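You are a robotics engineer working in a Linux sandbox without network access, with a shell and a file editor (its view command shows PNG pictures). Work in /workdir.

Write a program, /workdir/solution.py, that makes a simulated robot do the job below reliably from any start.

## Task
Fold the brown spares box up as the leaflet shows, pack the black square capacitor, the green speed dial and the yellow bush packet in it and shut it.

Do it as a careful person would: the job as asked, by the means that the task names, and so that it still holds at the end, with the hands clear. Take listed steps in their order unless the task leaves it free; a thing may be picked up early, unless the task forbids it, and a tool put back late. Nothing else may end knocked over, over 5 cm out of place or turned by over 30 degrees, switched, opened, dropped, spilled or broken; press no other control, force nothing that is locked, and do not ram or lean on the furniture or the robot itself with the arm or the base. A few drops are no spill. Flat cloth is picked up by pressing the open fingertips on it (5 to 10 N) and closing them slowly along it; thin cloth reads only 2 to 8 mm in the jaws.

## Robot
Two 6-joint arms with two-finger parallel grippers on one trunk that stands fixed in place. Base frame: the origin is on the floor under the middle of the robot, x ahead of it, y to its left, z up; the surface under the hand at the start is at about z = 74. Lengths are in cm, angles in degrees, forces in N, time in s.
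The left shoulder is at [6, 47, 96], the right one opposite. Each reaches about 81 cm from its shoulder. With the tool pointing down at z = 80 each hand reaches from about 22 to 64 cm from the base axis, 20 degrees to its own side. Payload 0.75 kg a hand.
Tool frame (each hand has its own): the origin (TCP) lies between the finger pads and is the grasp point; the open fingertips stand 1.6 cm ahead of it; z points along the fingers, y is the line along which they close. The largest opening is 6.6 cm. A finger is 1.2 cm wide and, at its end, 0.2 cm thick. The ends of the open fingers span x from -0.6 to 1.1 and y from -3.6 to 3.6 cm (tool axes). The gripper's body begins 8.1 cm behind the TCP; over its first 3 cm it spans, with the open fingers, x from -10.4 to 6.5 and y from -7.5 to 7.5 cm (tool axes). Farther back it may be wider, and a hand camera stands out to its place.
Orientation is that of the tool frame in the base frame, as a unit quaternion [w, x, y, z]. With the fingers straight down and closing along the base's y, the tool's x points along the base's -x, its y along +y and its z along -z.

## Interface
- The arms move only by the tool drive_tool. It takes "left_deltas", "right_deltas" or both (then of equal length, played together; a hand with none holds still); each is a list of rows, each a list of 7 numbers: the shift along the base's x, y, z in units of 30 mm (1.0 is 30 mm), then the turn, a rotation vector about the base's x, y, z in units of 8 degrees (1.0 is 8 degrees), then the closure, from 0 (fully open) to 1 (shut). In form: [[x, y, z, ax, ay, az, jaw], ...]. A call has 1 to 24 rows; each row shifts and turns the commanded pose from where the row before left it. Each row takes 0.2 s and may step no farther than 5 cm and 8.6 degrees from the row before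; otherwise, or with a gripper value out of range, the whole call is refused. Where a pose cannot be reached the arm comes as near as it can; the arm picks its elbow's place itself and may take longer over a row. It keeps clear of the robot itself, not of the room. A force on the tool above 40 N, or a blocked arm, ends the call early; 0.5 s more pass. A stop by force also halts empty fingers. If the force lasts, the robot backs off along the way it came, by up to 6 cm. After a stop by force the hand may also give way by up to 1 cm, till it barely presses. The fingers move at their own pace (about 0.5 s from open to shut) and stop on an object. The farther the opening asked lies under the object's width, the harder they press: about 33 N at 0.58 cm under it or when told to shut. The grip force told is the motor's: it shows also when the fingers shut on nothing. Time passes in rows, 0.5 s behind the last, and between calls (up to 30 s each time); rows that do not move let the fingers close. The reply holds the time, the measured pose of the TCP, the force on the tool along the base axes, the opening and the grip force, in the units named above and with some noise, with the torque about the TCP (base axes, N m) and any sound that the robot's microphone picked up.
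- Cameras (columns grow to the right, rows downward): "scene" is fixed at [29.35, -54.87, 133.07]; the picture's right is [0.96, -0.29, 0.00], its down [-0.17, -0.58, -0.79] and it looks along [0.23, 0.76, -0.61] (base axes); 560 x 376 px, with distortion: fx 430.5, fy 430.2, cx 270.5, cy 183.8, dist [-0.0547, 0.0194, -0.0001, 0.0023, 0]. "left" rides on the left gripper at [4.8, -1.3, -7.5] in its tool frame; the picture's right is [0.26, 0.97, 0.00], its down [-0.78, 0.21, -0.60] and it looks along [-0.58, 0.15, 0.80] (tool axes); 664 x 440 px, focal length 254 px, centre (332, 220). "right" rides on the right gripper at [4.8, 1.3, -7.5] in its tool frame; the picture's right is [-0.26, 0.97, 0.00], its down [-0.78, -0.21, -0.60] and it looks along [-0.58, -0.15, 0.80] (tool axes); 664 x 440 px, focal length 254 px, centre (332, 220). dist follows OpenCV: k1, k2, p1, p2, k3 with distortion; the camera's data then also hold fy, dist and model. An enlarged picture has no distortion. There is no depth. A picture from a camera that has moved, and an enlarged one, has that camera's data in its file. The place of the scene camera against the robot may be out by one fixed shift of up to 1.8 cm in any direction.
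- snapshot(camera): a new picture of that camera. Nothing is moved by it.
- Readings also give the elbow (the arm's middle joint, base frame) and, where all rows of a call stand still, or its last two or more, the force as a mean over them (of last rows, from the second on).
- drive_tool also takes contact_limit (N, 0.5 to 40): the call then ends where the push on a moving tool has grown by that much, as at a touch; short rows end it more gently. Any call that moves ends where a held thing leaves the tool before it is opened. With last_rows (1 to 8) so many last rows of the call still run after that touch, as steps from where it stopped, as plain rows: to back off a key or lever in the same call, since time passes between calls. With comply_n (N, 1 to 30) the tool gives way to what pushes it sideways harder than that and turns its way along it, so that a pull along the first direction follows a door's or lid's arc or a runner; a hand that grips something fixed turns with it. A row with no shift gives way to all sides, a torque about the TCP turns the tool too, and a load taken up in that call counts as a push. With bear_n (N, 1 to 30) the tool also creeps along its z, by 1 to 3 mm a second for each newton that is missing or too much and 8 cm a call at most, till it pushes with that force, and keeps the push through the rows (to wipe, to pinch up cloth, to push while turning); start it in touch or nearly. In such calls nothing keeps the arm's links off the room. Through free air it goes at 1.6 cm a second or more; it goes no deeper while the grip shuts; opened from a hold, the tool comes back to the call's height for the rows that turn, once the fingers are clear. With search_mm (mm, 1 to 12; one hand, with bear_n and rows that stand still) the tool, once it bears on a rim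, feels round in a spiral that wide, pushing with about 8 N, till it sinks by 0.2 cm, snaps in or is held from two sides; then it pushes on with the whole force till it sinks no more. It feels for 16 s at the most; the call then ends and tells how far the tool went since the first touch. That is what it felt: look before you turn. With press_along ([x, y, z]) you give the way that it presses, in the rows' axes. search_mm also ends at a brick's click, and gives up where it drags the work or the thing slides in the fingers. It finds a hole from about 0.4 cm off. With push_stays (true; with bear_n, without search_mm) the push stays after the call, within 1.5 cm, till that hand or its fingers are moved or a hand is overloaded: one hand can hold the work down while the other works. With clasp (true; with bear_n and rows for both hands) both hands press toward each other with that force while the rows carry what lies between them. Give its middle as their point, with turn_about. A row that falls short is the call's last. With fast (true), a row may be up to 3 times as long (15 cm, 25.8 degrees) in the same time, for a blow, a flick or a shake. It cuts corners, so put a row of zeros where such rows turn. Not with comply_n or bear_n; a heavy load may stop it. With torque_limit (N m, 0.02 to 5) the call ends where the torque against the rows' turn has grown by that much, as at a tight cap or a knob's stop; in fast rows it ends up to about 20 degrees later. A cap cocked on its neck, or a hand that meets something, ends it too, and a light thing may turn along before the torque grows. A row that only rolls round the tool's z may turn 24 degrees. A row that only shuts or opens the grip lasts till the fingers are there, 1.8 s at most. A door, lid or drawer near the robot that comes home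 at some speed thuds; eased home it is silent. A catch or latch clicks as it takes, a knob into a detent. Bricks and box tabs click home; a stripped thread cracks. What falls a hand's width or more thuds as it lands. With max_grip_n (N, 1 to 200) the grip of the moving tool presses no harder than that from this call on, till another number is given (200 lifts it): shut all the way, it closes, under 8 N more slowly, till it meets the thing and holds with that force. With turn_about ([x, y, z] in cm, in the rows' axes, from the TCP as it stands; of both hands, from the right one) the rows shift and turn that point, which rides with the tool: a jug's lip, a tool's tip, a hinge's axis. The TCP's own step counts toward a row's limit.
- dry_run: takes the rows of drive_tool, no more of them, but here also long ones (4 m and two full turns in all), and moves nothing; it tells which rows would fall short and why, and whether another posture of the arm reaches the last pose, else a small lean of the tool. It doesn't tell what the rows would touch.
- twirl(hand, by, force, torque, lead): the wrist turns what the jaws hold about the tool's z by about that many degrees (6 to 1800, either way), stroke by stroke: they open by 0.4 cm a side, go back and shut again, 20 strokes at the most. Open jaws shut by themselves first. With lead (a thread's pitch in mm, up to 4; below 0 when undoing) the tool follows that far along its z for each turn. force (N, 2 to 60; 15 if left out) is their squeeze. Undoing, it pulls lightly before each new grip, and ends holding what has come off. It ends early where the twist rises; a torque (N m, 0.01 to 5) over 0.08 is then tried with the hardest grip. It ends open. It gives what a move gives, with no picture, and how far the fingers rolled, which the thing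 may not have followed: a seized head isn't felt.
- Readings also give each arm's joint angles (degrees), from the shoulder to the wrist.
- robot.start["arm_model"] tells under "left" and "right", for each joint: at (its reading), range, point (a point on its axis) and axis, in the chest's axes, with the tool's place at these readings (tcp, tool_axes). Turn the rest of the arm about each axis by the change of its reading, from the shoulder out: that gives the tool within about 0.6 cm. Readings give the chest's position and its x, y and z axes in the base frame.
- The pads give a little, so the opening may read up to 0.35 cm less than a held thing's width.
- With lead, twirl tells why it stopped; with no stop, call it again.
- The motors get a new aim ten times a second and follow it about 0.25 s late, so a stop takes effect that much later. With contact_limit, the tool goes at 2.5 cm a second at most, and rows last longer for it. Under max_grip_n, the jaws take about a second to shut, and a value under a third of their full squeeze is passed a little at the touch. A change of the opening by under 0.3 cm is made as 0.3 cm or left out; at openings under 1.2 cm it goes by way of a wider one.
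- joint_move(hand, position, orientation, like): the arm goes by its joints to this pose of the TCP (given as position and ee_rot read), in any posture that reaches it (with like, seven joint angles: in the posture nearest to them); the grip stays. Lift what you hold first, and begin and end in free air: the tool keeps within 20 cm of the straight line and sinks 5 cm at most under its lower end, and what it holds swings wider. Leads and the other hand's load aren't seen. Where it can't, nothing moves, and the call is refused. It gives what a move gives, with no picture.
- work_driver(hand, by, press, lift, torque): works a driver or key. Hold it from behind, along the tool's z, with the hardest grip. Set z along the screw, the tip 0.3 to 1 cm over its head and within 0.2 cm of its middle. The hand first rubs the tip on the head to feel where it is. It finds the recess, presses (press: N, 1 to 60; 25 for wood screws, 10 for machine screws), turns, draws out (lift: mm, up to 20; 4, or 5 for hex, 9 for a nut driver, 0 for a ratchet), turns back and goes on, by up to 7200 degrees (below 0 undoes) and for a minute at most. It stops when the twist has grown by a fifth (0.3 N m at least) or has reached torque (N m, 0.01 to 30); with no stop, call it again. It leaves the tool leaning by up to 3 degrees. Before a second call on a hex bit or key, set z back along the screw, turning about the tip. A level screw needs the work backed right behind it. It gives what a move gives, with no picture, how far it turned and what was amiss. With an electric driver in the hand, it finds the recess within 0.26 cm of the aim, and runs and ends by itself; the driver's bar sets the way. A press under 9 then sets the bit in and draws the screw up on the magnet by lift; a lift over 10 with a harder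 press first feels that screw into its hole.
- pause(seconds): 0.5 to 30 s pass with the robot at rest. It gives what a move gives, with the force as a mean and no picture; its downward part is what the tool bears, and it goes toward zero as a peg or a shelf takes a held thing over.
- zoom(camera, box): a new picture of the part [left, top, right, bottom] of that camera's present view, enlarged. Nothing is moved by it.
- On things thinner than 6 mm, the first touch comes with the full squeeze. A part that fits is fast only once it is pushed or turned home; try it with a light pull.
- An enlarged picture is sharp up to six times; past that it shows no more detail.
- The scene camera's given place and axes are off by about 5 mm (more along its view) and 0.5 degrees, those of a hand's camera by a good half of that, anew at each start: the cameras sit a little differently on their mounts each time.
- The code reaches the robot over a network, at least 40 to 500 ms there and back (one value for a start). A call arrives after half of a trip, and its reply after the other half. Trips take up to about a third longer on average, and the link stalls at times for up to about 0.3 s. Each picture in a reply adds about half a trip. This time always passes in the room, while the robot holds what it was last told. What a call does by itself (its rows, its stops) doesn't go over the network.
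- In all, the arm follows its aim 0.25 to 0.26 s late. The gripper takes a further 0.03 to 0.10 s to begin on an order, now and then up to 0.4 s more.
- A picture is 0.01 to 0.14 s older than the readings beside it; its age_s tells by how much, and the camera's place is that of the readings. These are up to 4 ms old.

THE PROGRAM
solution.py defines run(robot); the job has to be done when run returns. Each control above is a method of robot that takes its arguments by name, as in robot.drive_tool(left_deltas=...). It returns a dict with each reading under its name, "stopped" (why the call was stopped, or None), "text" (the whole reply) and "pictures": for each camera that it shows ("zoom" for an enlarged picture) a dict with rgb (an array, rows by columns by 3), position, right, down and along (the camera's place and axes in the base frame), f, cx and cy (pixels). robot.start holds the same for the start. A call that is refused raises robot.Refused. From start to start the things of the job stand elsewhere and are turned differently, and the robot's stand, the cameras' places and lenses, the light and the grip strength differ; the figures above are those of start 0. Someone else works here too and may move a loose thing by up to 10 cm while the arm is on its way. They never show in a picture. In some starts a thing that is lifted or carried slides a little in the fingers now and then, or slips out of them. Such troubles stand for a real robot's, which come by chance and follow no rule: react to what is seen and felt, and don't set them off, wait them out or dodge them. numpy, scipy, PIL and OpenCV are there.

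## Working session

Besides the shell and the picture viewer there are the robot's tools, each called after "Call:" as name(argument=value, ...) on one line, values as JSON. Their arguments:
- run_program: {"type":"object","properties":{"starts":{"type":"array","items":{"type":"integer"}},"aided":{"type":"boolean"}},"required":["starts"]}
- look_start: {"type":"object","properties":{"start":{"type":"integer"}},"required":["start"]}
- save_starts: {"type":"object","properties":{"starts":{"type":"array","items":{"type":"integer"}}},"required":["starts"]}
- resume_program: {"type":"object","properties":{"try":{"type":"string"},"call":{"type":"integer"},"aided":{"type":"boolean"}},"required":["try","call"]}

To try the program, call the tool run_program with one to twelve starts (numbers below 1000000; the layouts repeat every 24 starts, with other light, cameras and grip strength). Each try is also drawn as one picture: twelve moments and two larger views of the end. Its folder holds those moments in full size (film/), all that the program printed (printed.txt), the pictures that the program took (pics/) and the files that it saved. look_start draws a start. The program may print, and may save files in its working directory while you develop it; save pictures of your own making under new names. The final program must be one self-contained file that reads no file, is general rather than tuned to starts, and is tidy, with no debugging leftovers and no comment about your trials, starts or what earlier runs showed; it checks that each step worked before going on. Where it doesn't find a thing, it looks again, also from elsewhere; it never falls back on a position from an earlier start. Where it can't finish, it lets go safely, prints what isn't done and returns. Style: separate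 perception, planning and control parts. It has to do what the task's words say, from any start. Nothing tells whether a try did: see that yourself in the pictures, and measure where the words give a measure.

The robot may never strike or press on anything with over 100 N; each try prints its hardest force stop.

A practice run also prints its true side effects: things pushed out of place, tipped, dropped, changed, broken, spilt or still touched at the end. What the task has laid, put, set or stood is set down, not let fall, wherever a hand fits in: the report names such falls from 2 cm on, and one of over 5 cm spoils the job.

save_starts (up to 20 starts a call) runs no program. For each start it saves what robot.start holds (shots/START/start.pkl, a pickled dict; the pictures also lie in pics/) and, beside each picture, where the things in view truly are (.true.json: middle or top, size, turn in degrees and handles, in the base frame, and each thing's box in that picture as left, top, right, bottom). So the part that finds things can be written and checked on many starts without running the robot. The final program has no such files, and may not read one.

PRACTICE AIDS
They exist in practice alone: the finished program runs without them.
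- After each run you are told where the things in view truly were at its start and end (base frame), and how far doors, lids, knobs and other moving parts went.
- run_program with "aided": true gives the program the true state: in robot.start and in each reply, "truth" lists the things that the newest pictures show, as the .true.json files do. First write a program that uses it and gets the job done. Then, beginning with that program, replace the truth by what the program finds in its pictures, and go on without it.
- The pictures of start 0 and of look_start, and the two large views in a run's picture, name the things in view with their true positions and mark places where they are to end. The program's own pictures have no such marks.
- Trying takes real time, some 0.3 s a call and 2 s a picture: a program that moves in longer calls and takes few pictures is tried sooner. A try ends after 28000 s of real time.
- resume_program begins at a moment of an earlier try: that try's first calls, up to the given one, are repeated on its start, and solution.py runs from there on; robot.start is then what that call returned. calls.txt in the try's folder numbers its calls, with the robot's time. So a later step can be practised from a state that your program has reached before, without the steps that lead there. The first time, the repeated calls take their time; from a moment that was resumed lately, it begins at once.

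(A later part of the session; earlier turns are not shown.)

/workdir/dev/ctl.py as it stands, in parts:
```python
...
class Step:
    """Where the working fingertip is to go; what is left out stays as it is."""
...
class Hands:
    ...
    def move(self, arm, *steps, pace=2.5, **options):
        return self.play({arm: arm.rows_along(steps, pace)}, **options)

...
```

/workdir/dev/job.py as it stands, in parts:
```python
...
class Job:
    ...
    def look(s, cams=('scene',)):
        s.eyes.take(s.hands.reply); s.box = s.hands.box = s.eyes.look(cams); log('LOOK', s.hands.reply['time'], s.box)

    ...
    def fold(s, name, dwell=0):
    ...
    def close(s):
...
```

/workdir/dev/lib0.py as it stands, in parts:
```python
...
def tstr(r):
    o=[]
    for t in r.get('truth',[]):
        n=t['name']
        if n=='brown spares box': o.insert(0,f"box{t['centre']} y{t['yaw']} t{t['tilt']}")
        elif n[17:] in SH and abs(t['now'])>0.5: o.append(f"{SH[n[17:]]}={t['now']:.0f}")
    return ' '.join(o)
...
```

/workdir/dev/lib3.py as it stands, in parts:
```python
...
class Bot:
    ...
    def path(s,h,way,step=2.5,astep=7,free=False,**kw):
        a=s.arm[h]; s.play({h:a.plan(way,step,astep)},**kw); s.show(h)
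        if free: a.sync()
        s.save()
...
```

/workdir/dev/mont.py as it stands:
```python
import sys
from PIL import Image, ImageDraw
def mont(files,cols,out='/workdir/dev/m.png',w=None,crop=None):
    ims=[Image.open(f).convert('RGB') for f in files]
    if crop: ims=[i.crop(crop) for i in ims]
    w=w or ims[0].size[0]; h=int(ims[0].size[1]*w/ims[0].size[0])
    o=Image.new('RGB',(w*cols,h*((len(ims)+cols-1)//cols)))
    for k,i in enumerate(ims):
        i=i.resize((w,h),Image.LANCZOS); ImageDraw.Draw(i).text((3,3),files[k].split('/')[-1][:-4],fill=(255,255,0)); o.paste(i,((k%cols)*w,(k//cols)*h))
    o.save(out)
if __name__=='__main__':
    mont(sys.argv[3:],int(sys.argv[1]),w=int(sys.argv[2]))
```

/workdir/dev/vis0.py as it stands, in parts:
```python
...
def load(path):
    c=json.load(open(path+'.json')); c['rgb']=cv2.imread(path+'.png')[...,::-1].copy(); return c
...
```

```bash
cd /workdir; dev/L 1 200
```

```text
## runs/068_start20
LOOK 1392.5 box(43.3,-2.8,6) front=90 top=79 inner=100 flap=80 ns=89 nfe=90 nbe=80 nw=90 fs=89 ffe=90 fbe=96 fw=93
hold r 1410.8 [-6.23 -3.56  5.46] F [-2. -2. 19.] w0.0 | LS=91 WT=79 IW=100 LBE=80 RS=89 RBE=96 LW=90 FL=80 box[43.5,-2.6] y6.0
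LOOK 1410.8 box(43.5,-2.6,6) front=90 top=79 inner=100 flap=80 ns=91 nfe=90 nbe=80 nw=90 fs=89 ffe=90 fbe=96 fw=93
lift l tilt12 az6 x[1.  0.1 0.2] f0 ease1.3@-7
LOOK 1420.6 box(43.5,-2.6,6) front=90 top=79 inner=100 flap=80 ns=91 nfe=90 nbe=80 nw=90 fs=89 ffe=90 fbe=96 fw=93
pinched l 1425.5 [ 0.25 28.82  1.67] F [-2.  2.  2.] w0.2 | FL=91 FW=90 RW=93 box[43.5,-2.6] y6.0
 l 1427.2 [-0.24 28.59  4.96] F [ 0. -1. -4.] w0.2 | FL=85 LID=6 box[43.5,-2.5,74.3] y7.0 t1
 l 1429.0 [-0.34 27.46  8.6 ] F [-1.  0. -4.] w0.2 | FL=79 LS=90 LID=11 BW=11 box[43.5,-2.4,74.3] y7.0 t1
 l 1430.7 [-0.27 25.65 12.11] F [-2.  2. -3.] w0.2 | FL=73 LS=89 LID=14 LBE=81 BW=20
 l 1432.4 [-0.25 23.36 15.11] F [-4.  3. -3.] w0.2 | FL=69 LID=12 LBE=83 BW=32 box[43.6,-2.4,74.3] y6.0 t1
 l 1434.1 [-0.07 20.76 17.37] F [-4.  6. -1.] w0.2 | FL=66 LBE=85 BW=41 box[43.7,-2.4,74.3] y6.0 t1
 l 1435.8 [ 0.01 17.5  19.43] F [-4.  6. -2.] w0.2 | FL=62 LBE=86 BW=52 box[43.7,-2.5,74.3] y6.0 t1
open l 1447.7 [ 0.19 25.98 11.7 ] F [ 1. -1. -2.] w4.0 | FL=81 BW=22 box[43.7,-2.4] y6.0
LOOK 1449.7 box(43.7,-2.4,6) front=90 top=79 inner=100 back=22 flap=81 ns=89 nfe=90 nbe=86 nw=90 fs=89 ffe=90 fbe=96 fw=93
sweep l tilt48 az-84 x[ 0.1 -0.7  0.7] f0 ease1.5@-2
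 l 1464.2 [ 0.19 26.03  3.78] F [-2.  1.  2.] w0.0 | 
 l 1466.0 [ 0.23 24.09  7.5 ] F [ 0. -1. -2.] w0.0 | LID=2 BW=30
 l 1467.7 [ 0.17 21.42 11.14] F [ 1.  1. -3.] w0.0 | LID=5 BW=40
 l 1469.5 [ 0.3  18.36 14.09] F [ 0.  1. -3.] w0.0 | LID=7 BW=51
 l 1471.2 [ 0.51 14.55 16.32] F [-2.  3.  0.] w0.0 | LID=8 LBE=88 BW=65
 l 1473.1 [ 0.39 11.34 11.76] F [-2.  4.  1.] w0.0 | BW=73
 l 1474.7 [0.29 9.04 9.12] F [-3.  4.  2.] w0.0 | LID=7 BW=85 LBE=89
 l 1476.0 [ 0.45  8.17 10.95] F [ 1.  1. -2.] w0.0 | BW=89 LBE=90
 l 1477.6 [ 0.67  5.7  13.92] F [-1.  2. -2.] w0.0 | LID=18 BW=90 LBE=91
 l 1479.1 [ 0.55  2.39 15.59] F [-4.  5.  1.] w0.0 | LID=31 LBE=92 BW=91 box[43.8,-2.4] y6.0
 l 1480.4 [ 0.53  0.33 14.04] F [-4.  4.  2.] w0.0 | LID=43
 r 1482.3 [-10.13  -5.72   8.27] F [ 2.  2. -4.] w0.0 | LID=41 LS=91 BW=90 box[43.4,-3.3] y5.0
 r 1483.8 [ -9.96 -13.67  11.64] F [ 3.  3. -3.] w0.0 | LID=40 box[43.4,-3.6] y5.0
LOOK 1483.8 box(43.4,-3.6,5) front=90 top=79 inner=100 back=90 lid=40 flap=81 ns=91 nfe=90 nbe=92 nw=90 fs=89 ffe=90 fbe=96 fw=93
tuck r tilt45 az80 x[0.1 0.7 0.7] f0 ease2.2@-4
 r 1494.5 [ -0.03 -13.81  12.24] F [-3. -1. -0.] w0.0 | LID=39 box[43.5,-3.8] y5.0
 r 1495.7 [ -0.09 -12.05   7.98] F [-3. -0.  2.] w0.0 | 
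 r 1496.6 [  0.04 -11.92   7.83] F [-3. -1.  1.] w0.0 | 
 l 1498.3 [ 0.83  0.08 11.49] F [-3.  3.  3.] w0.0 | LID=54
 l 1499.7 [ 0.88 -1.03 10.29] F [-3.  5.  2.] w0.0 | LID=62 box[43.6,-4.2] y5.0
LOOK 1499.7 box(43.6,-4.2,5) front=90 top=79 inner=100 back=90 lid=62 flap=81 ns=91 nfe=90 nbe=92 nw=90 fs=89 ffe=90 fbe=96 fw=93
 r 1501.8 [-0.03 -9.51  7.58] F [-2. -1.  2.] w0.0 | box[43.6,-4.3] y5.0
 r 1503.2 [-0.08 -8.51  7.71] F [-3. -2.  2.] w0.0 | 
 r 1504.5 [-0.03 -7.95  7.53] F [-4. -4. -0.] w0.0 | FL=86
 r 1505.6 [ 0.12 -7.54  7.47] F [-3. -4. -1.] w0.0 | FL=93 box[43.7,-4.4] y5.0
 r 1506.8 [ 0.28 -7.33  7.61] F [-3. -4. -5.] w0.0 | LID=60 FL=97 box[43.9,-4.5] y6.0
 l 1508.6 [ 1.13 -0.99  8.64] F [-2.  3.  3.] w0.0 | LID=74 FL=121 box[44.1,-4.5] y4.0
 r 1510.0 [  0.31 -11.84   8.23] F [ 4.  2. -3.] w0.0 | FL=97 box[44.0,-4.5] y4.0
 l 1511.3 [ 0.79 -1.14  6.73] F [-2.  5.  2.] w0.0 | LID=86 FL=93
 l 1512.5 [ 0.8  -1.27  5.94] F [-2.  5.  4.] w0.0 | LID=90 FL=90
 l 1514.4 [ 0.79 -1.39  5.68] F [-3.  4.  6.] w0.0 | LID=92 FL=88 RS=90 BW=91 LBE=93 box[44.1,-4.6] y4.0
 l 1516.3 [ 0.79 -1.4   5.67] F [-2.  4.  6.] w0.0 | 
 l 1518.2 [ 0.94 -1.69  5.65] F [-5.  8. 13.] w0.0 | RBE=97 LBE=95 box[44.2,-4.9] y4.0
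 l 1519.6 [ 1.19 -1.82  5.67] F [ 4. -5.  3.] w0.0 | LID=94 FL=86 BW=88 RBE=93 LBE=93 box[44.5,-5.2] y4.0
 l 1520.8 [ 0.87 -1.3   7.19] F [ 2. -3. -3.] w0.0 | box[44.4,-5.0] y4.0
```

View /workdir/runs/068_start20/film.png

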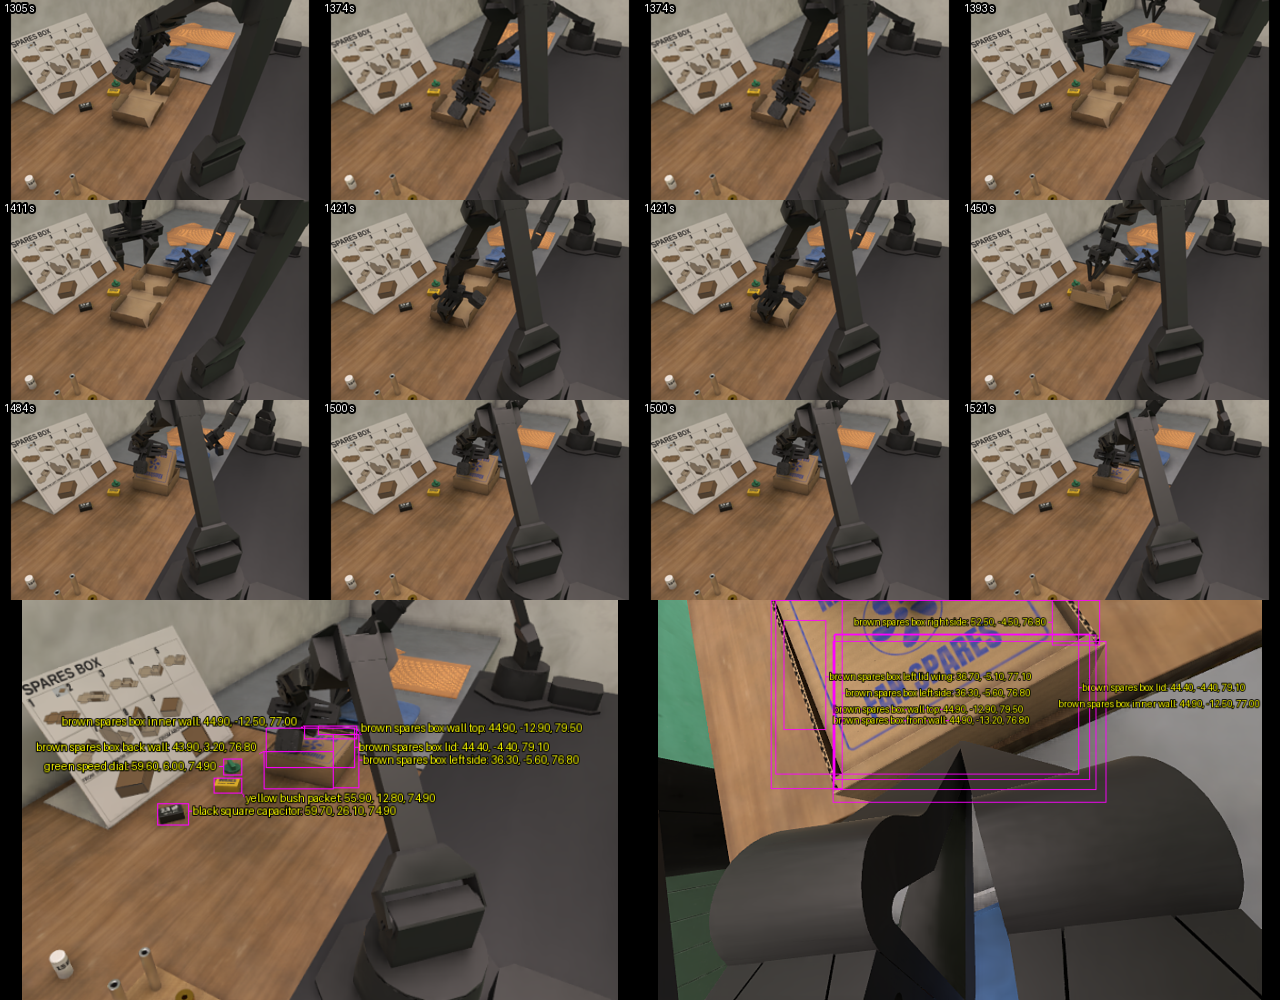

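```bash
cd /workdir
cat > solution.py <<'E'
import sys; sys.path.insert(0,'/workdir/dev')
from job import *
def run(robot):
    j=s=Job(robot,'060_start20'); h=j.hands; l,r=j.left,j.right; box=j.box
    s.close()
    log(tstr(robot.pause(seconds=30)))
    s.look(('scene','right'))
E
python3 - <<'E'
import json,glob
for k in range(24):
    T={}
    for f in glob.glob(f'/workdir/shots/{k}/pics/*.true.json'):
        d=json.load(open(f)); d=d if isinstance(d,list) else d.get('things',d)
        for t in d: T[t['name']]=t
    o=[]
    for n,t in T.items():
        if 'spares box' in n or 't-shirt' in n: continue
        c=t.get('centre') or t.get('top')
        o.append(f"{n.split()[-1][:6]}({c[0]:.0f},{c[1]:.0f}"+(f",{t['yaw']:.0f})" if n.split()[-1] in('capacitor','packet') else ')'))
    print(k,*o)
E
```

```text
0 capaci(59,20,47) dial(56,27) packet(60,11,162) spacer(37,56)
1 capaci(60,16,-176) dial(61,6) packet(58,-8,177)
2 capaci(56,32,74) dial(58,-0) packet(54,13,-157)
3 capaci(60,-1,38) dial(58,30) packet(55,17,53) spacer(37,56)
4 capaci(63,13,89) dial(60,22) packet(61,-5,103)
5 capaci(60,15,88) dial(52,-3) packet(60,27,-21) spacer(37,56)
6 capaci(63,27,-14) dial(60,-1) packet(64,-9,-128)
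7 capaci(59,19,4) dial(62,-8) packet(51,27,-132)
8 capaci(68,25,-136) dial(57,-10) packet(63,12,49) spacer(42,56) nut(37,52)
9 capaci(58,25,-60) dial(62,14) packet(60,-6,172)
10 capaci(65,26,84) dial(62,10) packet(63,-2,51) spacer(42,56) nut(37,56)
11 capaci(61,14,157) dial(62,25) packet(59,-3,77)
12 capaci(54,21,83) dial(59,1) packet(60,27,-5)
13 capaci(58,15,-168) dial(56,-5) packet(61,5,3)
14 capaci(58,23,102) dial(57,8) packet(58,15,165) spacer(37,62)
15 capaci(60,22,-24) dial(61,14) packet(59,0,102)
16 capaci(62,28,150) dial(62,6) packet(58,-2,57)
17 capaci(60,19,-89) dial(61,27) packet(60,5,73)
18 capaci(57,13,2) dial(62,1) packet(52,1,-152)
19 capaci(61,17,-112) dial(55,-13) packet(62,8,84)
20 capaci(60,26,-129) dial(60,6) packet(54,14,174)
21 capaci(51,31,41) dial(64,12) packet(58,-2,59)
22 capaci(61,18,34) dial(63,9) packet(58,-2,-77)
23 capaci(58,26,69) dial(56,3) packet(57,-6,-121)
```

Call:
resume_program(try="060_start20", call=758, aided=true)

```text
start 20: the program ran to its end; ended at 1506 s after 74 calls; force stops 0; side effects: parcel lid is still touched; picture: runs/069_start20/film.png
truly, at the start (base frame, cm): brown spares box middle [32.2, 10.9, 74.1], turned -4.0 degrees; black square capacitor middle [59.7, 26.1, 74.9], turned -129.0 degrees; brown spares box inside top [32.2, 11.0, 74.3], turned -4.0 degrees; green speed dial middle [59.6, 6.0, 74.9], turned 142.0 degrees; yellow bush packet middle [53.8, 14.3, 74.9], turned 174.0 degrees; brown spares box inner wall middle [31.0, -5.8, 74.1], turned to -0.0 degrees (shut 90.0, open 0.0); brown spares box wall top middle [31.2, -2.9, 74.1], turned to -0.0 degrees (shut 90.0, open 0.0); brown spares box front wall middle [31.4, 0.1, 74.1], turned to -0.0 degrees (shut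 90.0, open 0.0); brown spares box right front ear middle [42.2, -0.7, 74.1], turned to -0.0 degrees (shut 90.0, open 0.0); brown spares box left front ear middle [20.7, 1.0, 74.1], turned to -0.0 degrees (shut 90.0, open 0.0); brown spares box right side middle [43.0, 10.1, 74.1], turned to -0.0 degrees (shut 90.0, open 0.0); brown spares box right lid wing middle [43.6, 31.5, 74.1], turned to 0.0 degrees (shut 90.0, open 0.0); brown spares box lid middle [33.8, 31.9, 74.1], turned to 0.0 degrees (shut 90.0, open 0.0); small folded blue t-shirt middle [40.0, -32.0, 77.1], turned -89.0 degrees; brown spares box right back ear middle [43.8, 20.8, 74.1], turned to 0.0 degrees (shut 90.0, open 0.0); brown spares box back wall middle [33.0, 21.7, 74.1], turned to -0.0 degrees (shut 90.0, open 0.0)
truly, at the end (base frame, cm): brown spares box middle [43.8, -4.8, 74.2], turned 5.0 degrees; black square capacitor middle [59.7, 26.1, 74.9], turned -129.0 degrees; green speed dial middle [59.6, 6.0, 74.9], turned 142.0 degrees; yellow bush packet middle [56.1, 12.8, 74.9], turned -157.0 degrees; brown spares box lid middle [43.7, -3.7, 81.5], turned to 78.1 degrees (shut 90.0, open 0.0); brown spares box lid flap middle [44.3, -11.2, 81.3], turned to 101.0 degrees (shut 90.0, open 0.0); brown spares box wall top middle [44.4, -12.6, 79.5], turned to 78.6 degrees (shut 90.0, open 0.0); brown spares box front wall middle [44.4, -13.0, 76.8], turned to 89.6 degrees (shut 90.0, open 0.0); brown spares box inner wall middle [44.4, -12.3, 77.0], turned to 100.5 degrees (shut 90.0, open 0.0); brown spares box right lid wing middle [51.0, -4.0, 79.6], turned to 103.0 degrees (shut 90.0, open 0.0); brown spares box left lid wing middle [36.5, -5.2, 79.6], turned to 103.0 degrees (shut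 90.0, open 0.0); brown spares box right side middle [51.9, -4.1, 76.8], turned to 89.8 degrees (shut 90.0, open 0.0); brown spares box left side middle [35.7, -5.5, 76.8], turned to 91.4 degrees (shut 90.0, open 0.0); brown spares box back wall middle [43.1, 3.5, 76.8], turned to 86.5 degrees (shut 90.0, open 0.0); brown spares box right back ear middle [48.3, 3.3, 76.8], turned to 92.5 degrees (shut 90.0, open 0.0); brown spares box left back ear middle [38.0, 2.4, 76.7], turned to 93.7 degrees (shut 90.0, open 0.0)
truly, parts that move: brown spares box inner wall turns from 90 (shut) to 0 (open) degrees: -0 at the start, -0 to 100.5 on the way, 100.5 at the end; brown spares box wall top turns from 90 (shut) to 0 (open) degrees: -0 at the start, -0 to 78.7 on the way, 78.6 at the end; brown spares box front wall turns from 90 (shut) to 0 (open) degrees: -0 at the start, -0 to 89.6 on the way, 89.6 at the end; brown spares box right front ear turns from 90 (shut) to 0 (open) degrees: -0 at the start, -0 to -0 on the way, -0 at the end; brown spares box left front ear turns from 90 (shut) to 0 (open) degrees: -0 at the start, -0 to 89.6 on the way, 89.6 at the end; brown spares box right side turns from 90 (shut) to 0 (open) degrees: -0 at the start, -0 to 89.9 on the way, 89.8 at the end; brown spares box right lid wing turns from 90 (shut) to 0 (open) degrees: 0 at the start, 0 to 103.2 on the way, 103 at the end; brown spares box lid turns from 90 (shut) to 0 (open) degrees: 0 at the start, -0.2 to 93.6 on the way, 78.1 at the end
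```

```bash
cd /workdir; dev/L 1 170 | tail -24
```

```text
 r 1438.5 [-10.08 -13.5   11.9 ] F [ 2.  3. -1.] w0.0 | box[43.0,-3.6] y4.0
LOOK 1438.5 box(43.0,-3.6,4) front=90 top=79 inner=100 back=90 lid=42 flap=85 ns=91 nfe=90 nbe=92 nw=103 fs=89 ffe=90 fbe=96 fw=103
tuck r tilt45 az79 x[0.1 0.7 0.7] f0 ease2.1@-4
 r 1449.0 [ -0.33 -13.86  12.05] F [-3. -0.  2.] w0.0 | box[43.0,-3.7] y4.0
 r 1450.1 [ -0.07 -12.04   7.87] F [-3. -1.  1.] w0.0 | 
 l 1451.8 [ 0.44 -0.61 11.4 ] F [-5.  5.  1.] w0.0 | LID=57
 l 1453.2 [ 0.47 -1.5  10.03] F [-3.  5.  2.] w0.0 | LID=66 BW=91 box[43.1,-3.9] y4.0
LOOK 1453.2 box(43.1,-3.9,4) front=90 top=79 inner=100 back=91 lid=66 flap=85 ns=91 nfe=90 nbe=92 nw=103 fs=89 ffe=90 fbe=96 fw=103
 r 1455.5 [ 0.22 -9.46  7.69] F [-3. -2.  1.] w0.0 | BW=90
 r 1456.9 [ 0.2  -8.6   7.73] F [-2. -0.  2.] w0.0 | box[43.1,-4.0] y4.0
 r 1458.2 [ 0.24 -7.55  7.76] F [-3. -2.  3.] w0.0 | FL=95
 r 1459.3 [ 0.3  -7.09  7.74] F [-4. -2.  2.] w0.0 | FL=104
 r 1460.4 [ 0.28 -6.48  7.82] F [-3. -3.  1.] w0.0 | FL=114
 l 1462.1 [ 0.62 -1.8   8.44] F [-4.  7.  4.] w0.0 | LID=76 FL=132 box[43.3,-3.9] y5.0
 r 1463.4 [  0.76 -11.83   8.25] F [ 3.  2. -2.] w0.0 | LID=78 FL=103
 l 1464.7 [ 0.41 -2.16  6.47] F [-4.  6.  2.] w0.0 | LID=87 BW=91 box[43.3,-4.0] y5.0
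 l 1465.7 [ 0.44 -2.27  5.86] F [-4.  6.  2.] w0.0 | LID=91
 l 1467.6 [ 0.48 -2.45  5.52] F [-3.  5.  6.] w0.0 | LID=92 RS=90 box[43.3,-4.1] y5.0
 l 1469.5 [ 0.49 -2.49  5.52] F [-3.  6.  8.] w0.0 | 
 l 1471.4 [ 0.61 -2.74  5.5 ] F [-5.  8. 13.] w0.0 | LBE=96 box[43.5,-4.3] y5.0
 l 1473.0 [ 1.09 -3.34  5.54] F [ 4. -6.  4.] w0.0 | LID=94 FL=102 BW=89 RBE=94 box[44.0,-5.0] y5.0
 l 1474.1 [ 0.78 -2.92  7.84] F [ 0. -0. -2.] w0.0 | LID=83 FL=101 BW=87 RBE=93 LBE=94 box[43.8,-4.8] y5.0
box[43.8, -4.8, 74.2] y5.0 t0 LID=78 FL=101 WT=79 FW=90 IW=100 RW=103 LW=103 RS=90 LS=91 BW=86 RBE=92 LBE=94
LOOK 1474.1 box(43.8,-4.8,5) front=90 top=79 inner=100 back=86 lid=78 flap=101 ns=91 nfe=90 nbe=94 nw=103 fs=90 ffe=90 fbe=92 fw=103
```

```bash
cd /workdir; cat > solution.py <<'E'
import sys; sys.path.insert(0,'/workdir/dev')
from job import *
def run(robot):
    j=s=Job(robot,'067_start20'); h=j.hands; l,r=j.left,j.right; box=j.box
    s.fold('flap',0)
    s.close()
    h.move(l,Step(l.tip+UP*14+Y*6))
    log(tstr(robot.pause(seconds=30)))
    s.look(('scene','right'))
E
```

```text
(no output)
```

Call:
resume_program(try="067_start20", call=793, aided=true)

```text
start 20: the program ran to its end; ended at 1598 s after 104 calls; force stops 0; side effects: none; picture: runs/070_start20/film.png
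truly, at the start (base frame, cm): brown spares box middle [32.2, 10.9, 74.1], turned -4.0 degrees; black square capacitor middle [59.7, 26.1, 74.9], turned -129.0 degrees; brown spares box inside top [32.2, 11.0, 74.3], turned -4.0 degrees; green speed dial middle [59.6, 6.0, 74.9], turned 142.0 degrees; yellow bush packet middle [53.8, 14.3, 74.9], turned 174.0 degrees; brown spares box inner wall middle [31.0, -5.8, 74.1], turned to -0.0 degrees (shut 90.0, open 0.0); brown spares box wall top middle [31.2, -2.9, 74.1], turned to -0.0 degrees (shut 90.0, open 0.0); brown spares box front wall middle [31.4, 0.1, 74.1], turned to -0.0 degrees (shut 90.0, open 0.0); brown spares box right front ear middle [42.2, -0.7, 74.1], turned to -0.0 degrees (shut 90.0, open 0.0); brown spares box left front ear middle [20.7, 1.0, 74.1], turned to -0.0 degrees (shut 90.0, open 0.0); brown spares box right side middle [43.0, 10.1, 74.1], turned to -0.0 degrees (shut 90.0, open 0.0); brown spares box right lid wing middle [43.6, 31.5, 74.1], turned to 0.0 degrees (shut 90.0, open 0.0); brown spares box lid middle [33.8, 31.9, 74.1], turned to 0.0 degrees (shut 90.0, open 0.0); small folded blue t-shirt middle [40.0, -32.0, 77.1], turned -89.0 degrees; brown spares box right back ear middle [43.8, 20.8, 74.1], turned to 0.0 degrees (shut 90.0, open 0.0); brown spares box back wall middle [33.0, 21.7, 74.1], turned to -0.0 degrees (shut 90.0, open 0.0)
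truly, at the end (base frame, cm): brown spares box middle [44.6, -4.2, 74.1], turned 6.0 degrees; black square capacitor middle [59.7, 26.1, 74.9], turned -129.0 degrees; brown spares box inside top [44.6, -4.0, 74.3], turned 6.0 degrees; green speed dial middle [59.6, 6.0, 74.9], turned 142.0 degrees; yellow bush packet middle [55.9, 12.8, 74.9], turned -157.0 degrees; brown spares box lid flap middle [44.2, 0.3, 92.1], turned to 91.2 degrees (shut 90.0, open 0.0); brown spares box wall top middle [45.4, -12.0, 79.5], turned to 78.6 degrees (shut 90.0, open 0.0); brown spares box front wall middle [45.4, -12.3, 76.8], turned to 89.6 degrees (shut 90.0, open 0.0); brown spares box inner wall middle [45.4, -11.6, 77.0], turned to 100.5 degrees (shut 90.0, open 0.0); brown spares box lid middle [43.8, 4.7, 85.6], turned to 56.3 degrees (shut 90.0, open 0.0); brown spares box right lid wing middle [51.5, 3.4, 85.3], turned to 92.9 degrees (shut 90.0, open 0.0); brown spares box left lid wing middle [36.3, 1.9, 85.3], turned to 89.9 degrees (shut 90.0, open 0.0); brown spares box left side middle [36.5, -5.0, 76.8], turned to 90.2 degrees (shut 90.0, open 0.0); brown spares box right side middle [52.8, -3.4, 76.8], turned to 89.8 degrees (shut 90.0, open 0.0); small folded blue t-shirt middle [40.0, -32.0, 77.1], turned -89.0 degrees; small folded grey t-shirt middle [40.3, -31.6, 75.0], turned -91.0 degrees
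truly, parts that move: brown spares box inner wall turns from 90 (shut) to 0 (open) degrees: -0 at the start, -0 to 100.5 on the way, 100.5 at the end; brown spares box wall top turns from 90 (shut) to 0 (open) degrees: -0 at the start, -0 to 78.6 on the way, 78.6 at the end; brown spares box front wall turns from 90 (shut) to 0 (open) degrees: -0 at the start, -0 to 89.6 on the way, 89.6 at the end; brown spares box right front ear turns from 90 (shut) to 0 (open) degrees: -0 at the start, -0 to -0 on the way, -0 at the end; brown spares box left front ear turns from 90 (shut) to 0 (open) degrees: -0 at the start, -0 to -0 on the way, -0 at the end; brown spares box right side turns from 90 (shut) to 0 (open) degrees: -0 at the start, -0 to 89.8 on the way, 89.8 at the end; brown spares box right lid wing turns from 90 (shut) to 0 (open) degrees: 0 at the start, 0 to 93.1 on the way, 92.9 at the end; brown spares box lid turns from 90 (shut) to 0 (open) degrees: 0 at the start, -0.2 to 93.7 on the way, 56.3 at the end
```

```bash
cd /workdir; dev/L 1 170 | grep -E "LOOK|arc" | cut -c1-170 | head -5; dev/L 1 170 | tail -16
```

```text
LOOK 1392.5 box(43.3,-2.8,6) front=90 top=79 inner=100 flap=80 ns=89 nfe=90 nbe=80 nw=90 fs=89 ffe=90 fbe=96 fw=93
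LOOK 1409.8 box(43.4,-2.3,6) front=90 top=79 inner=100 flap=80 ns=89 nfe=90 nbe=80 nw=90 fs=89 ffe=90 fbe=96 fw=93
arc l 1421.4 [ 2.81 25.94  0.8 ] F [-7.  7. 14.] w6.6 | FL=172
LOOK 1435.2 box(43.5,-1.9,6) front=90 top=79 inner=100 flap=91 ns=89 nfe=90 nbe=80 nw=90 fs=89 ffe=90 fbe=96 fw=93
LOOK 1455.1 box(43.7,-1.6,6) front=90 top=79 inner=100 flap=91 ns=91 nfe=90 nbe=80 nw=90 fs=89 ffe=90 fbe=96 fw=93
 r 1545.9 [ 0.06 -9.6   7.77] F [-3. -2.  0.] w0.0 | box[43.9,-3.4] y5.0
 r 1547.2 [ 0.07 -8.63  7.68] F [-3. -2.  2.] w0.0 | 
 r 1548.5 [ 0.18 -8.15  7.57] F [-4. -4. -1.] w0.0 | LID=63 FL=87 box[43.9,-3.4] y5.0
 r 1549.7 [ 0.31 -7.72  7.57] F [-3. -4. -2.] w0.0 | LID=62 FL=94 box[44.0,-3.5] y5.0
 r 1550.8 [ 0.11 -6.55  7.84] F [-3. -1.  1.] w0.0 | FL=112 box[44.0,-3.6] y6.0
 l 1552.5 [ 0.76 -0.65  8.18] F [-4.  7.  3.] w0.0 | LID=77 FL=115 box[44.0,-3.1] y5.0
 r 1553.8 [  0.43 -11.98   8.45] F [ 4.  2. -3.] w0.0 | LID=78 FL=96 BW=89
 l 1555.1 [ 0.67 -1.11  6.57] F [-5.  5.  2.] w0.0 | LID=86 FL=93 BW=90 box[44.0,-3.2] y5.0
 l 1556.2 [ 0.66 -1.22  5.88] F [-3.  3.  3.] w0.0 | LID=91 FL=91 RBE=95
 l 1558.2 [ 0.72 -1.37  5.65] F [-3.  4.  7.] w0.0 | LID=92 RS=90 BW=91 RBE=96 box[44.1,-3.3] y5.0
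 l 1560.1 [ 0.73 -1.4   5.65] F [-4.  5.  6.] w0.0 | box[44.1,-3.4] y5.0
 l 1562.0 [ 0.87 -1.71  5.63] F [-4.  6. 13.] w0.0 | box[44.2,-3.6] y5.0
 l 1563.3 [ 1.23 -2.05  5.65] F [ 2. -3.  3.] w0.0 | LID=94 FL=88 BW=89 RBE=93 LBE=95 box[44.6,-4.1] y6.0
 l 1564.5 [ 1.   -1.67  8.17] F [-0. -1. -3.] w0.0 | LID=80 FL=93 BW=87 RBE=90 LBE=90
box[44.6, -4.2, 74.1] y6.0 t0 FL=91 WT=79 FW=90 IW=100 LID=56 RW=93 LW=90 LS=90 RS=90 RBE=89
LOOK 1566.7 box(44.6,-4.2,6) front=90 top=79 inner=100 back=90 lid=56 flap=91 ns=90 nfe=90 nbe=92 nw=90 fs=90 ffe=90 fbe=89 fw=93
```

```bash
cd /workdir
ls runs/009_start0/pics | head -40 | tr '\n' ' '; ls runs/070_start20/pics | tr '\n' ' '; python3 dev/mont.py 3 520 shots/2/pics/000_left.png shots/2/pics/000_right.png shots/2/pics/000_scene.png shots/9/pics/000_left.png shots/15/pics/000_right.png shots/21/pics/000_left.png
```

```text
000_left.json 000_left.png 000_right.json 000_right.png 000_scene.json 000_scene.png 004_zoom.json 004_zoom.png 006_zoom.json 006_zoom.png 010_zoom.json 010_zoom.png 011_zoom.json 011_zoom.png 012_zoom.json 012_zoom.png 016_left.json 016_left.png 026_left.json 026_left.png 035_left.json 035_left.png 044_left.json 044_left.png 054_left.json 054_left.png 063_left.json 063_left.png 072_left.json 072_left.png 082_left.json 082_left.png 091_left.json 091_left.png 100_left.json 100_left.png 112_right.json 112_right.png 121_right.json 121_right.png 872_scene.json 872_scene.png 883_scene.json 883_scene.png 896_scene.json 896_scene.png 897_left.json 897_left.png 898_right.json 898_right.png 909_scene.json 909_scene.png 915_scene.json 915_scene.png 916_left.json 916_left.png 917_right.json 917_right.png 928_scene.json 928_scene.png 929_left.json 929_left.png 947_scene.json 947_scene.png 948_right.json 948_right.png 955_scene.json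 955_scene.png 956_right.json 956_right.png 971_right.json 971_right.png 974_scene.json 974_scene.png 975_right.json 975_right.png 
```

View /workdir/dev/m.png

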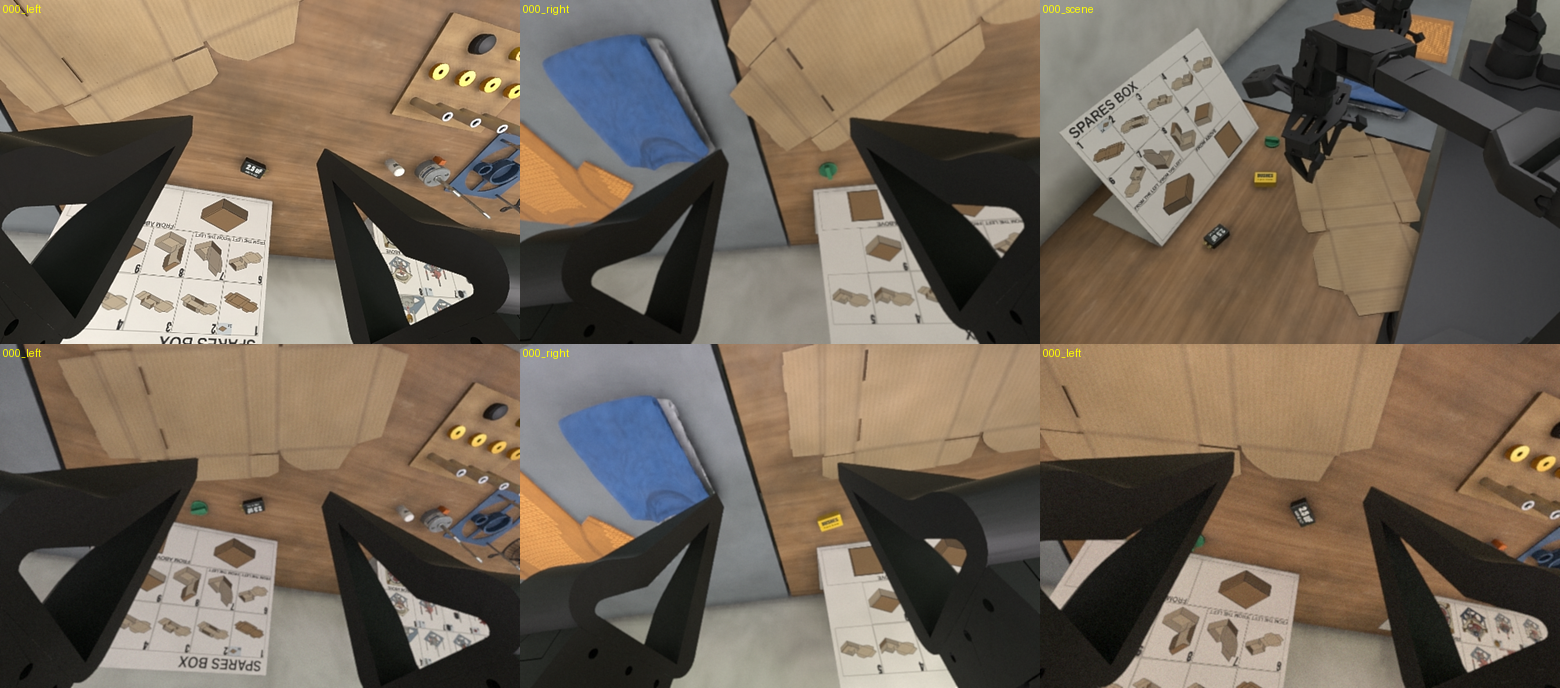

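```bash
cd /workdir; cat runs/009_start0/pics/016_left.json; echo; cat runs/009_start0/pics/010_zoom.json; echo; python3 - <<'E'
import pickle,json
d=pickle.load(open('/workdir/shots/0/start.pkl','rb')); print(d.keys()); print({k:(v if k!='rgb' else v.shape) for k,v in d['pictures']['left'].items()})
print(json.load(open('/workdir/shots/0/pics/000_left.true.json'))[:1] if isinstance(json.load(open('/workdir/shots/0/pics/000_left.true.json')),list) else str(json.load(open('/workdir/shots/0/pics/000_left.true.json')))[:900])
D=pickle.load(open('/workdir/runs/009_start0/D.pkl','rb')); print(type(D),len(D)); print(str(D[0])[:600] if isinstance(D,list) else D.keys())
E
ls runs/009_start0/pics | wc -l; ls runs/009_start0; head -30 runs/009_start0/calls.txt | cut -c1-100 | tail -16; cat dev/lib0.py | head -30
```

```text
{"position": [31.57, 11.9, 88.55], "right": [-0.3379, 0.9363, 0.0953], "down": [0.6268, 0.1483, 0.7649], "along": [0.7021, 0.3182, -0.637], "f": 254.2, "cx": 332.0, "cy": 220.0, "age_s": 0.026}
{"position": [29.35, -54.87, 133.07], "right": [0.9584, -0.2855, 0.0], "down": [-0.1742, -0.585, -0.7921], "along": [0.2261, 0.7592, -0.6104], "f": 1322.0, "cx": 407.2, "cy": -173.2, "age_s": 0.111}
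dict_keys(['stopped', 'text', 'time', 'left_position', 'left_ee_rot', 'left_wrist_force', 'left_torque', 'left_width', 'left_grasp_force', 'left_joint angles', 'left_elbow', 'right_position', 'right_ee_rot', 'right_wrist_force', 'right_torque', 'right_width', 'right_grasp_force', 'right_joint angles', 'right_elbow', 'chest position', 'chest axes', 'pictures', 'arm_model'])
{'position': array([ 38.61,  37.09, 108.36]), 'right': array([-0.2559,  0.9667,  0.0076]), 'down': array([0.7829, 0.2027, 0.5881]), 'along': array([ 0.567 ,  0.1564, -0.8088]), 'f': 254.2, 'cx': 332.0, 'cy': 220.0, 'age_s': 0.044, 'rgb': (440, 664, 3)}
{'time_s': 0.0, 'things': [{'name': 'brown spares box', 'centre': [37.1, 3.4, 74.1], 'size': [16.3, 16.3, 0.3], 'yaw': -4.0, 'tilt': 0, 'foot_top_z': [74.0, 74.3], 'box': [0, 0, 82, 46]}, {'name': 'black square capacitor', 'centre': [58.6, 20.4, 74.9], 'size': [5.6, 3.0, 1.9], 'yaw': 47.0, 'tilt': 0, 'foot_top_z': [74.0, 75.9]}, {'name': 'brown spares box inside', 'top': [37.1, 3.6, 74.3], 'size': [13.6, 12.6], 'yaw': -4.0}, {'name': 'green speed dial', 'centre': [56.0, 27.1, 74.9], 'size': [4.0, 4.0, 1.9], 'yaw': 176.0, 'tilt': 0, 'foot_top_z': [74.0, 75.9]}, {'name': 'yellow bush packet', 'centre': [59.9, 11.0, 74.9], 'size': [5.0, 3.2, 1.8], 'yaw': 162.0, 'tilt': 0, 'foot_top_z': [74.0, 75.8], 'box': [84, 143, 110, 152]}, {'name': 'brown spares box lid flap', 'centre': [39.0, 34.3, 74.1], 'handles': [[39.1, 35.8, 74.1]], 'moves': 'turns', 'axis': [1.0, -0.06, 0.0], 'pivot': [38.9, 32.
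<class 'list'> 140
('left', (array([37.64354025, 14.31658742, 82.32778819]), array([[-0.97878385, -0.0910411 ,  0.1835584 ],
       [-0.06165772,  0.98521092,  0.15986794],
       [-0.1953983 ,  0.14515837, -0.96992193]])), {'stopped': None, 'text': "time: 22.8\nleft_position: [37.48, 14.69, 82.52]\nleft_ee_rot: [0.098, -0.037, 0.991, 0.08]\nleft_wrist_force: [-2.2, 3.0, 0.1]\nleft_torque: [-0.06, -0.02, -0.02]\nleft_width: 6.59\nleft_grasp_force: 0.0\nleft_joint angles: [52.1, 30.6, 0.0, 93.8, -17.1, 57.8, 65.8]\nleft_elbow: [18.5, 30.88, 118.79]\nright_position: [29.87, -25.06, 100.82]\nright_ee_rot: [0.002, 0
56
D.pkl
calls.txt
film
film.png
log.txt
pics
printed.txt
solution.py
state.pkl
15 24.7 s drive_tool
16 25.5 s drive_tool
17 26.3 s drive_tool
18 27.2 s drive_tool
19 28.0 s drive_tool
20 31.1 s drive_tool
21 31.3 s snapshot
22 32.2 s drive_tool
23 33.0 s drive_tool
24 33.8 s drive_tool
25 34.7 s drive_tool
26 35.5 s drive_tool
27 36.3 s drive_tool
28 38.1 s drive_tool
29 38.2 s snapshot
30 39.1 s drive_tool
import numpy as np, pickle, sys, os, time
from scipy.spatial.transform import Rotation as Rot
np.set_printoptions(precision=2,suppress=True,linewidth=200)
_log=None
def log(*a):
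    global _log
    if _log is None: _log=open('log.txt','w')
    print(*a,file=_log,flush=True)
def q2R(q): return Rot.from_quat([q[1],q[2],q[3],q[0]]).as_matrix()
def unit(v): v=np.asarray(v,float); return v/np.linalg.norm(v)
def frame(z,y):
    z=unit(z); y=np.asarray(y,float); y=unit(y-z*(y@z)); return np.column_stack([np.cross(y,z),y,z])
def rot(ax,deg): return Rot.from_rotvec(unit(ax)*np.radians(deg)).as_matrix()
SH={'left side':'LS','right side':'RS','left front ear':'LFE','right front ear':'RFE','left back ear':'LBE','right back ear':'RBE','front wall':'FW','wall top':'WT','inner wall':'IW','back wall':'BW','lid':'LID','lid flap':'FL','left lid wing':'LW','right lid wing':'RW'}
def tstr(r):
    o=[]
    for t in r.get('truth',[]):
        n=t['name']
        if n=='brown spares box': o.insert(0,f"box{t['centre']} y{t['yaw']} t{t['tilt']}")
        elif n[17:] in SH and abs(t['now'])>0.5: o.append(f"{SH[n[17:]]}={t['now']:.0f}")
    return ' '.join(o)
def boxframe(r):
    T={t['name']:t for t in r['truth']}
    b=T['brown spares box']; o=np.array(b['centre']); o[2]=74
    return o,rot([0,0,1],b['yaw'])
class Bot:
    def __init__(s,robot,prev=None):
        s.r=robot; s.last=robot.start; s.n=0
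        s.cmd={h:(np.array(s.last[h+'_position']),q2R(s.last[h+'_ee_rot'])) for h in('left','right')}
        s.jaw={h:max(0,1-s.last[h+'_width']/6.6) for h in('left','right')}
```

```bash
cd /workdir; python3 dev/mont.py 2 664 runs/070_start20/pics/897_left.png runs/070_start20/pics/898_right.png runs/070_start20/pics/916_left.png runs/070_start20/pics/948_right.png
```

```text
(no output)
```

View /workdir/dev/m.png

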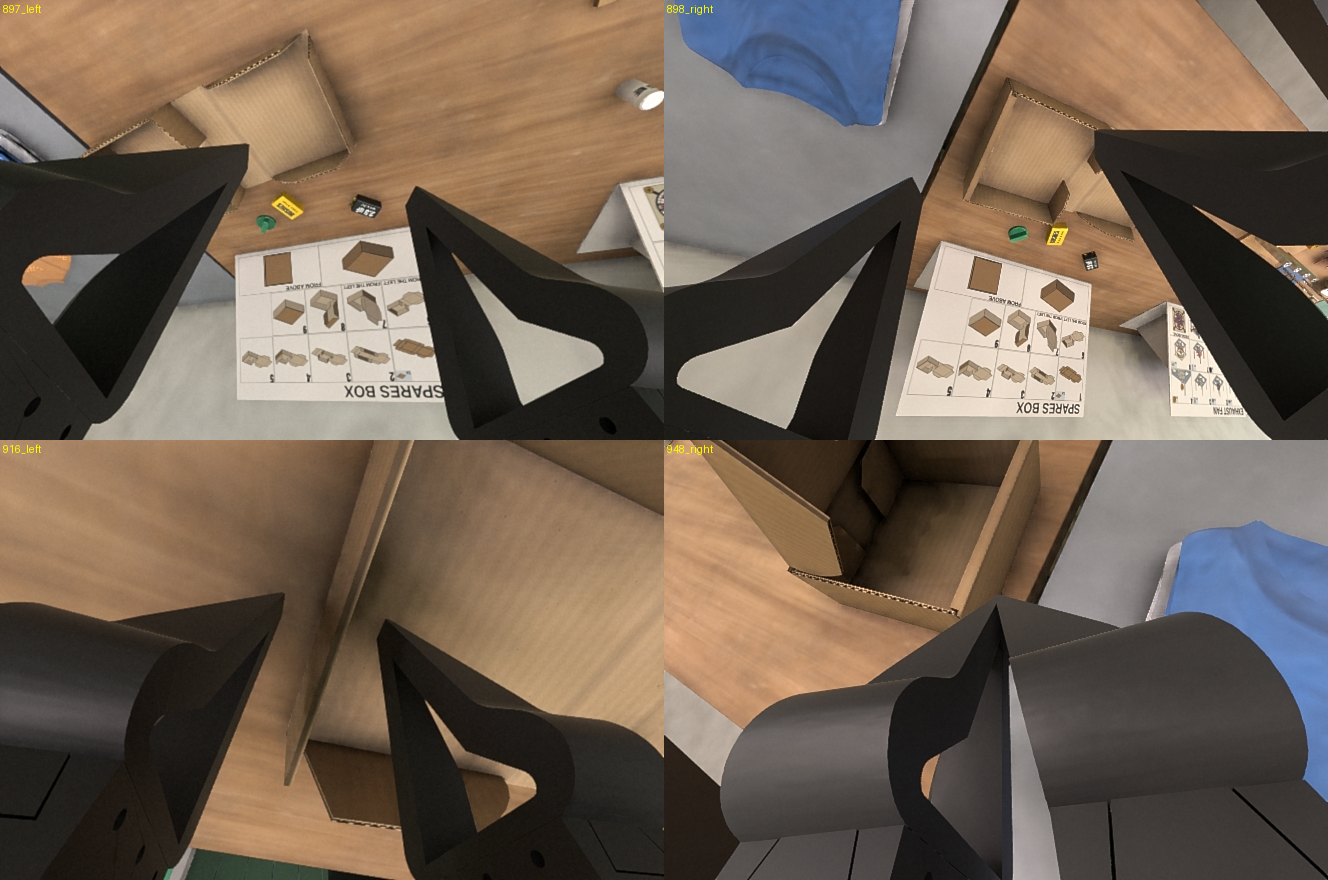

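```bash
cd /workdir; python3 - <<'E'
import cv2,numpy as np
print(cv2.imread('runs/009_start0/pics/010_zoom.png').shape,cv2.imread('runs/009_start0/pics/004_zoom.png').shape,cv2.imread('runs/009_start0/pics/011_zoom.png').shape)
rows=[]
for f,(x0,y0) in (('runs/070_start20/pics/897_left.png',(70,10)),('shots/21/pics/000_left.png',(10,0)),('shots/9/pics/000_left.png',(60,0))):
    im=cv2.imread(f)[y0:y0+200,x0:x0+320].astype(np.float32); g=np.log(cv2.GaussianBlur(im,(0,0),1.0)+8)
    L=g.mean(2); C=g[...,1]-g[...,2]; D=g[...,0]-g[...,1]
    n=lambda a,s:cv2.cvtColor(np.clip(128+(a-np.median(a))*s,0,255).astype(np.uint8),cv2.COLOR_GRAY2BGR)
    rows.append(np.hstack([im.astype(np.uint8),n(L,300),n(C,900),n(D,900)]))
cv2.imwrite('dev/m.png',np.vstack(rows))
E
```

```text
(375, 560, 3) (375, 560, 3) (375, 560, 3)
```

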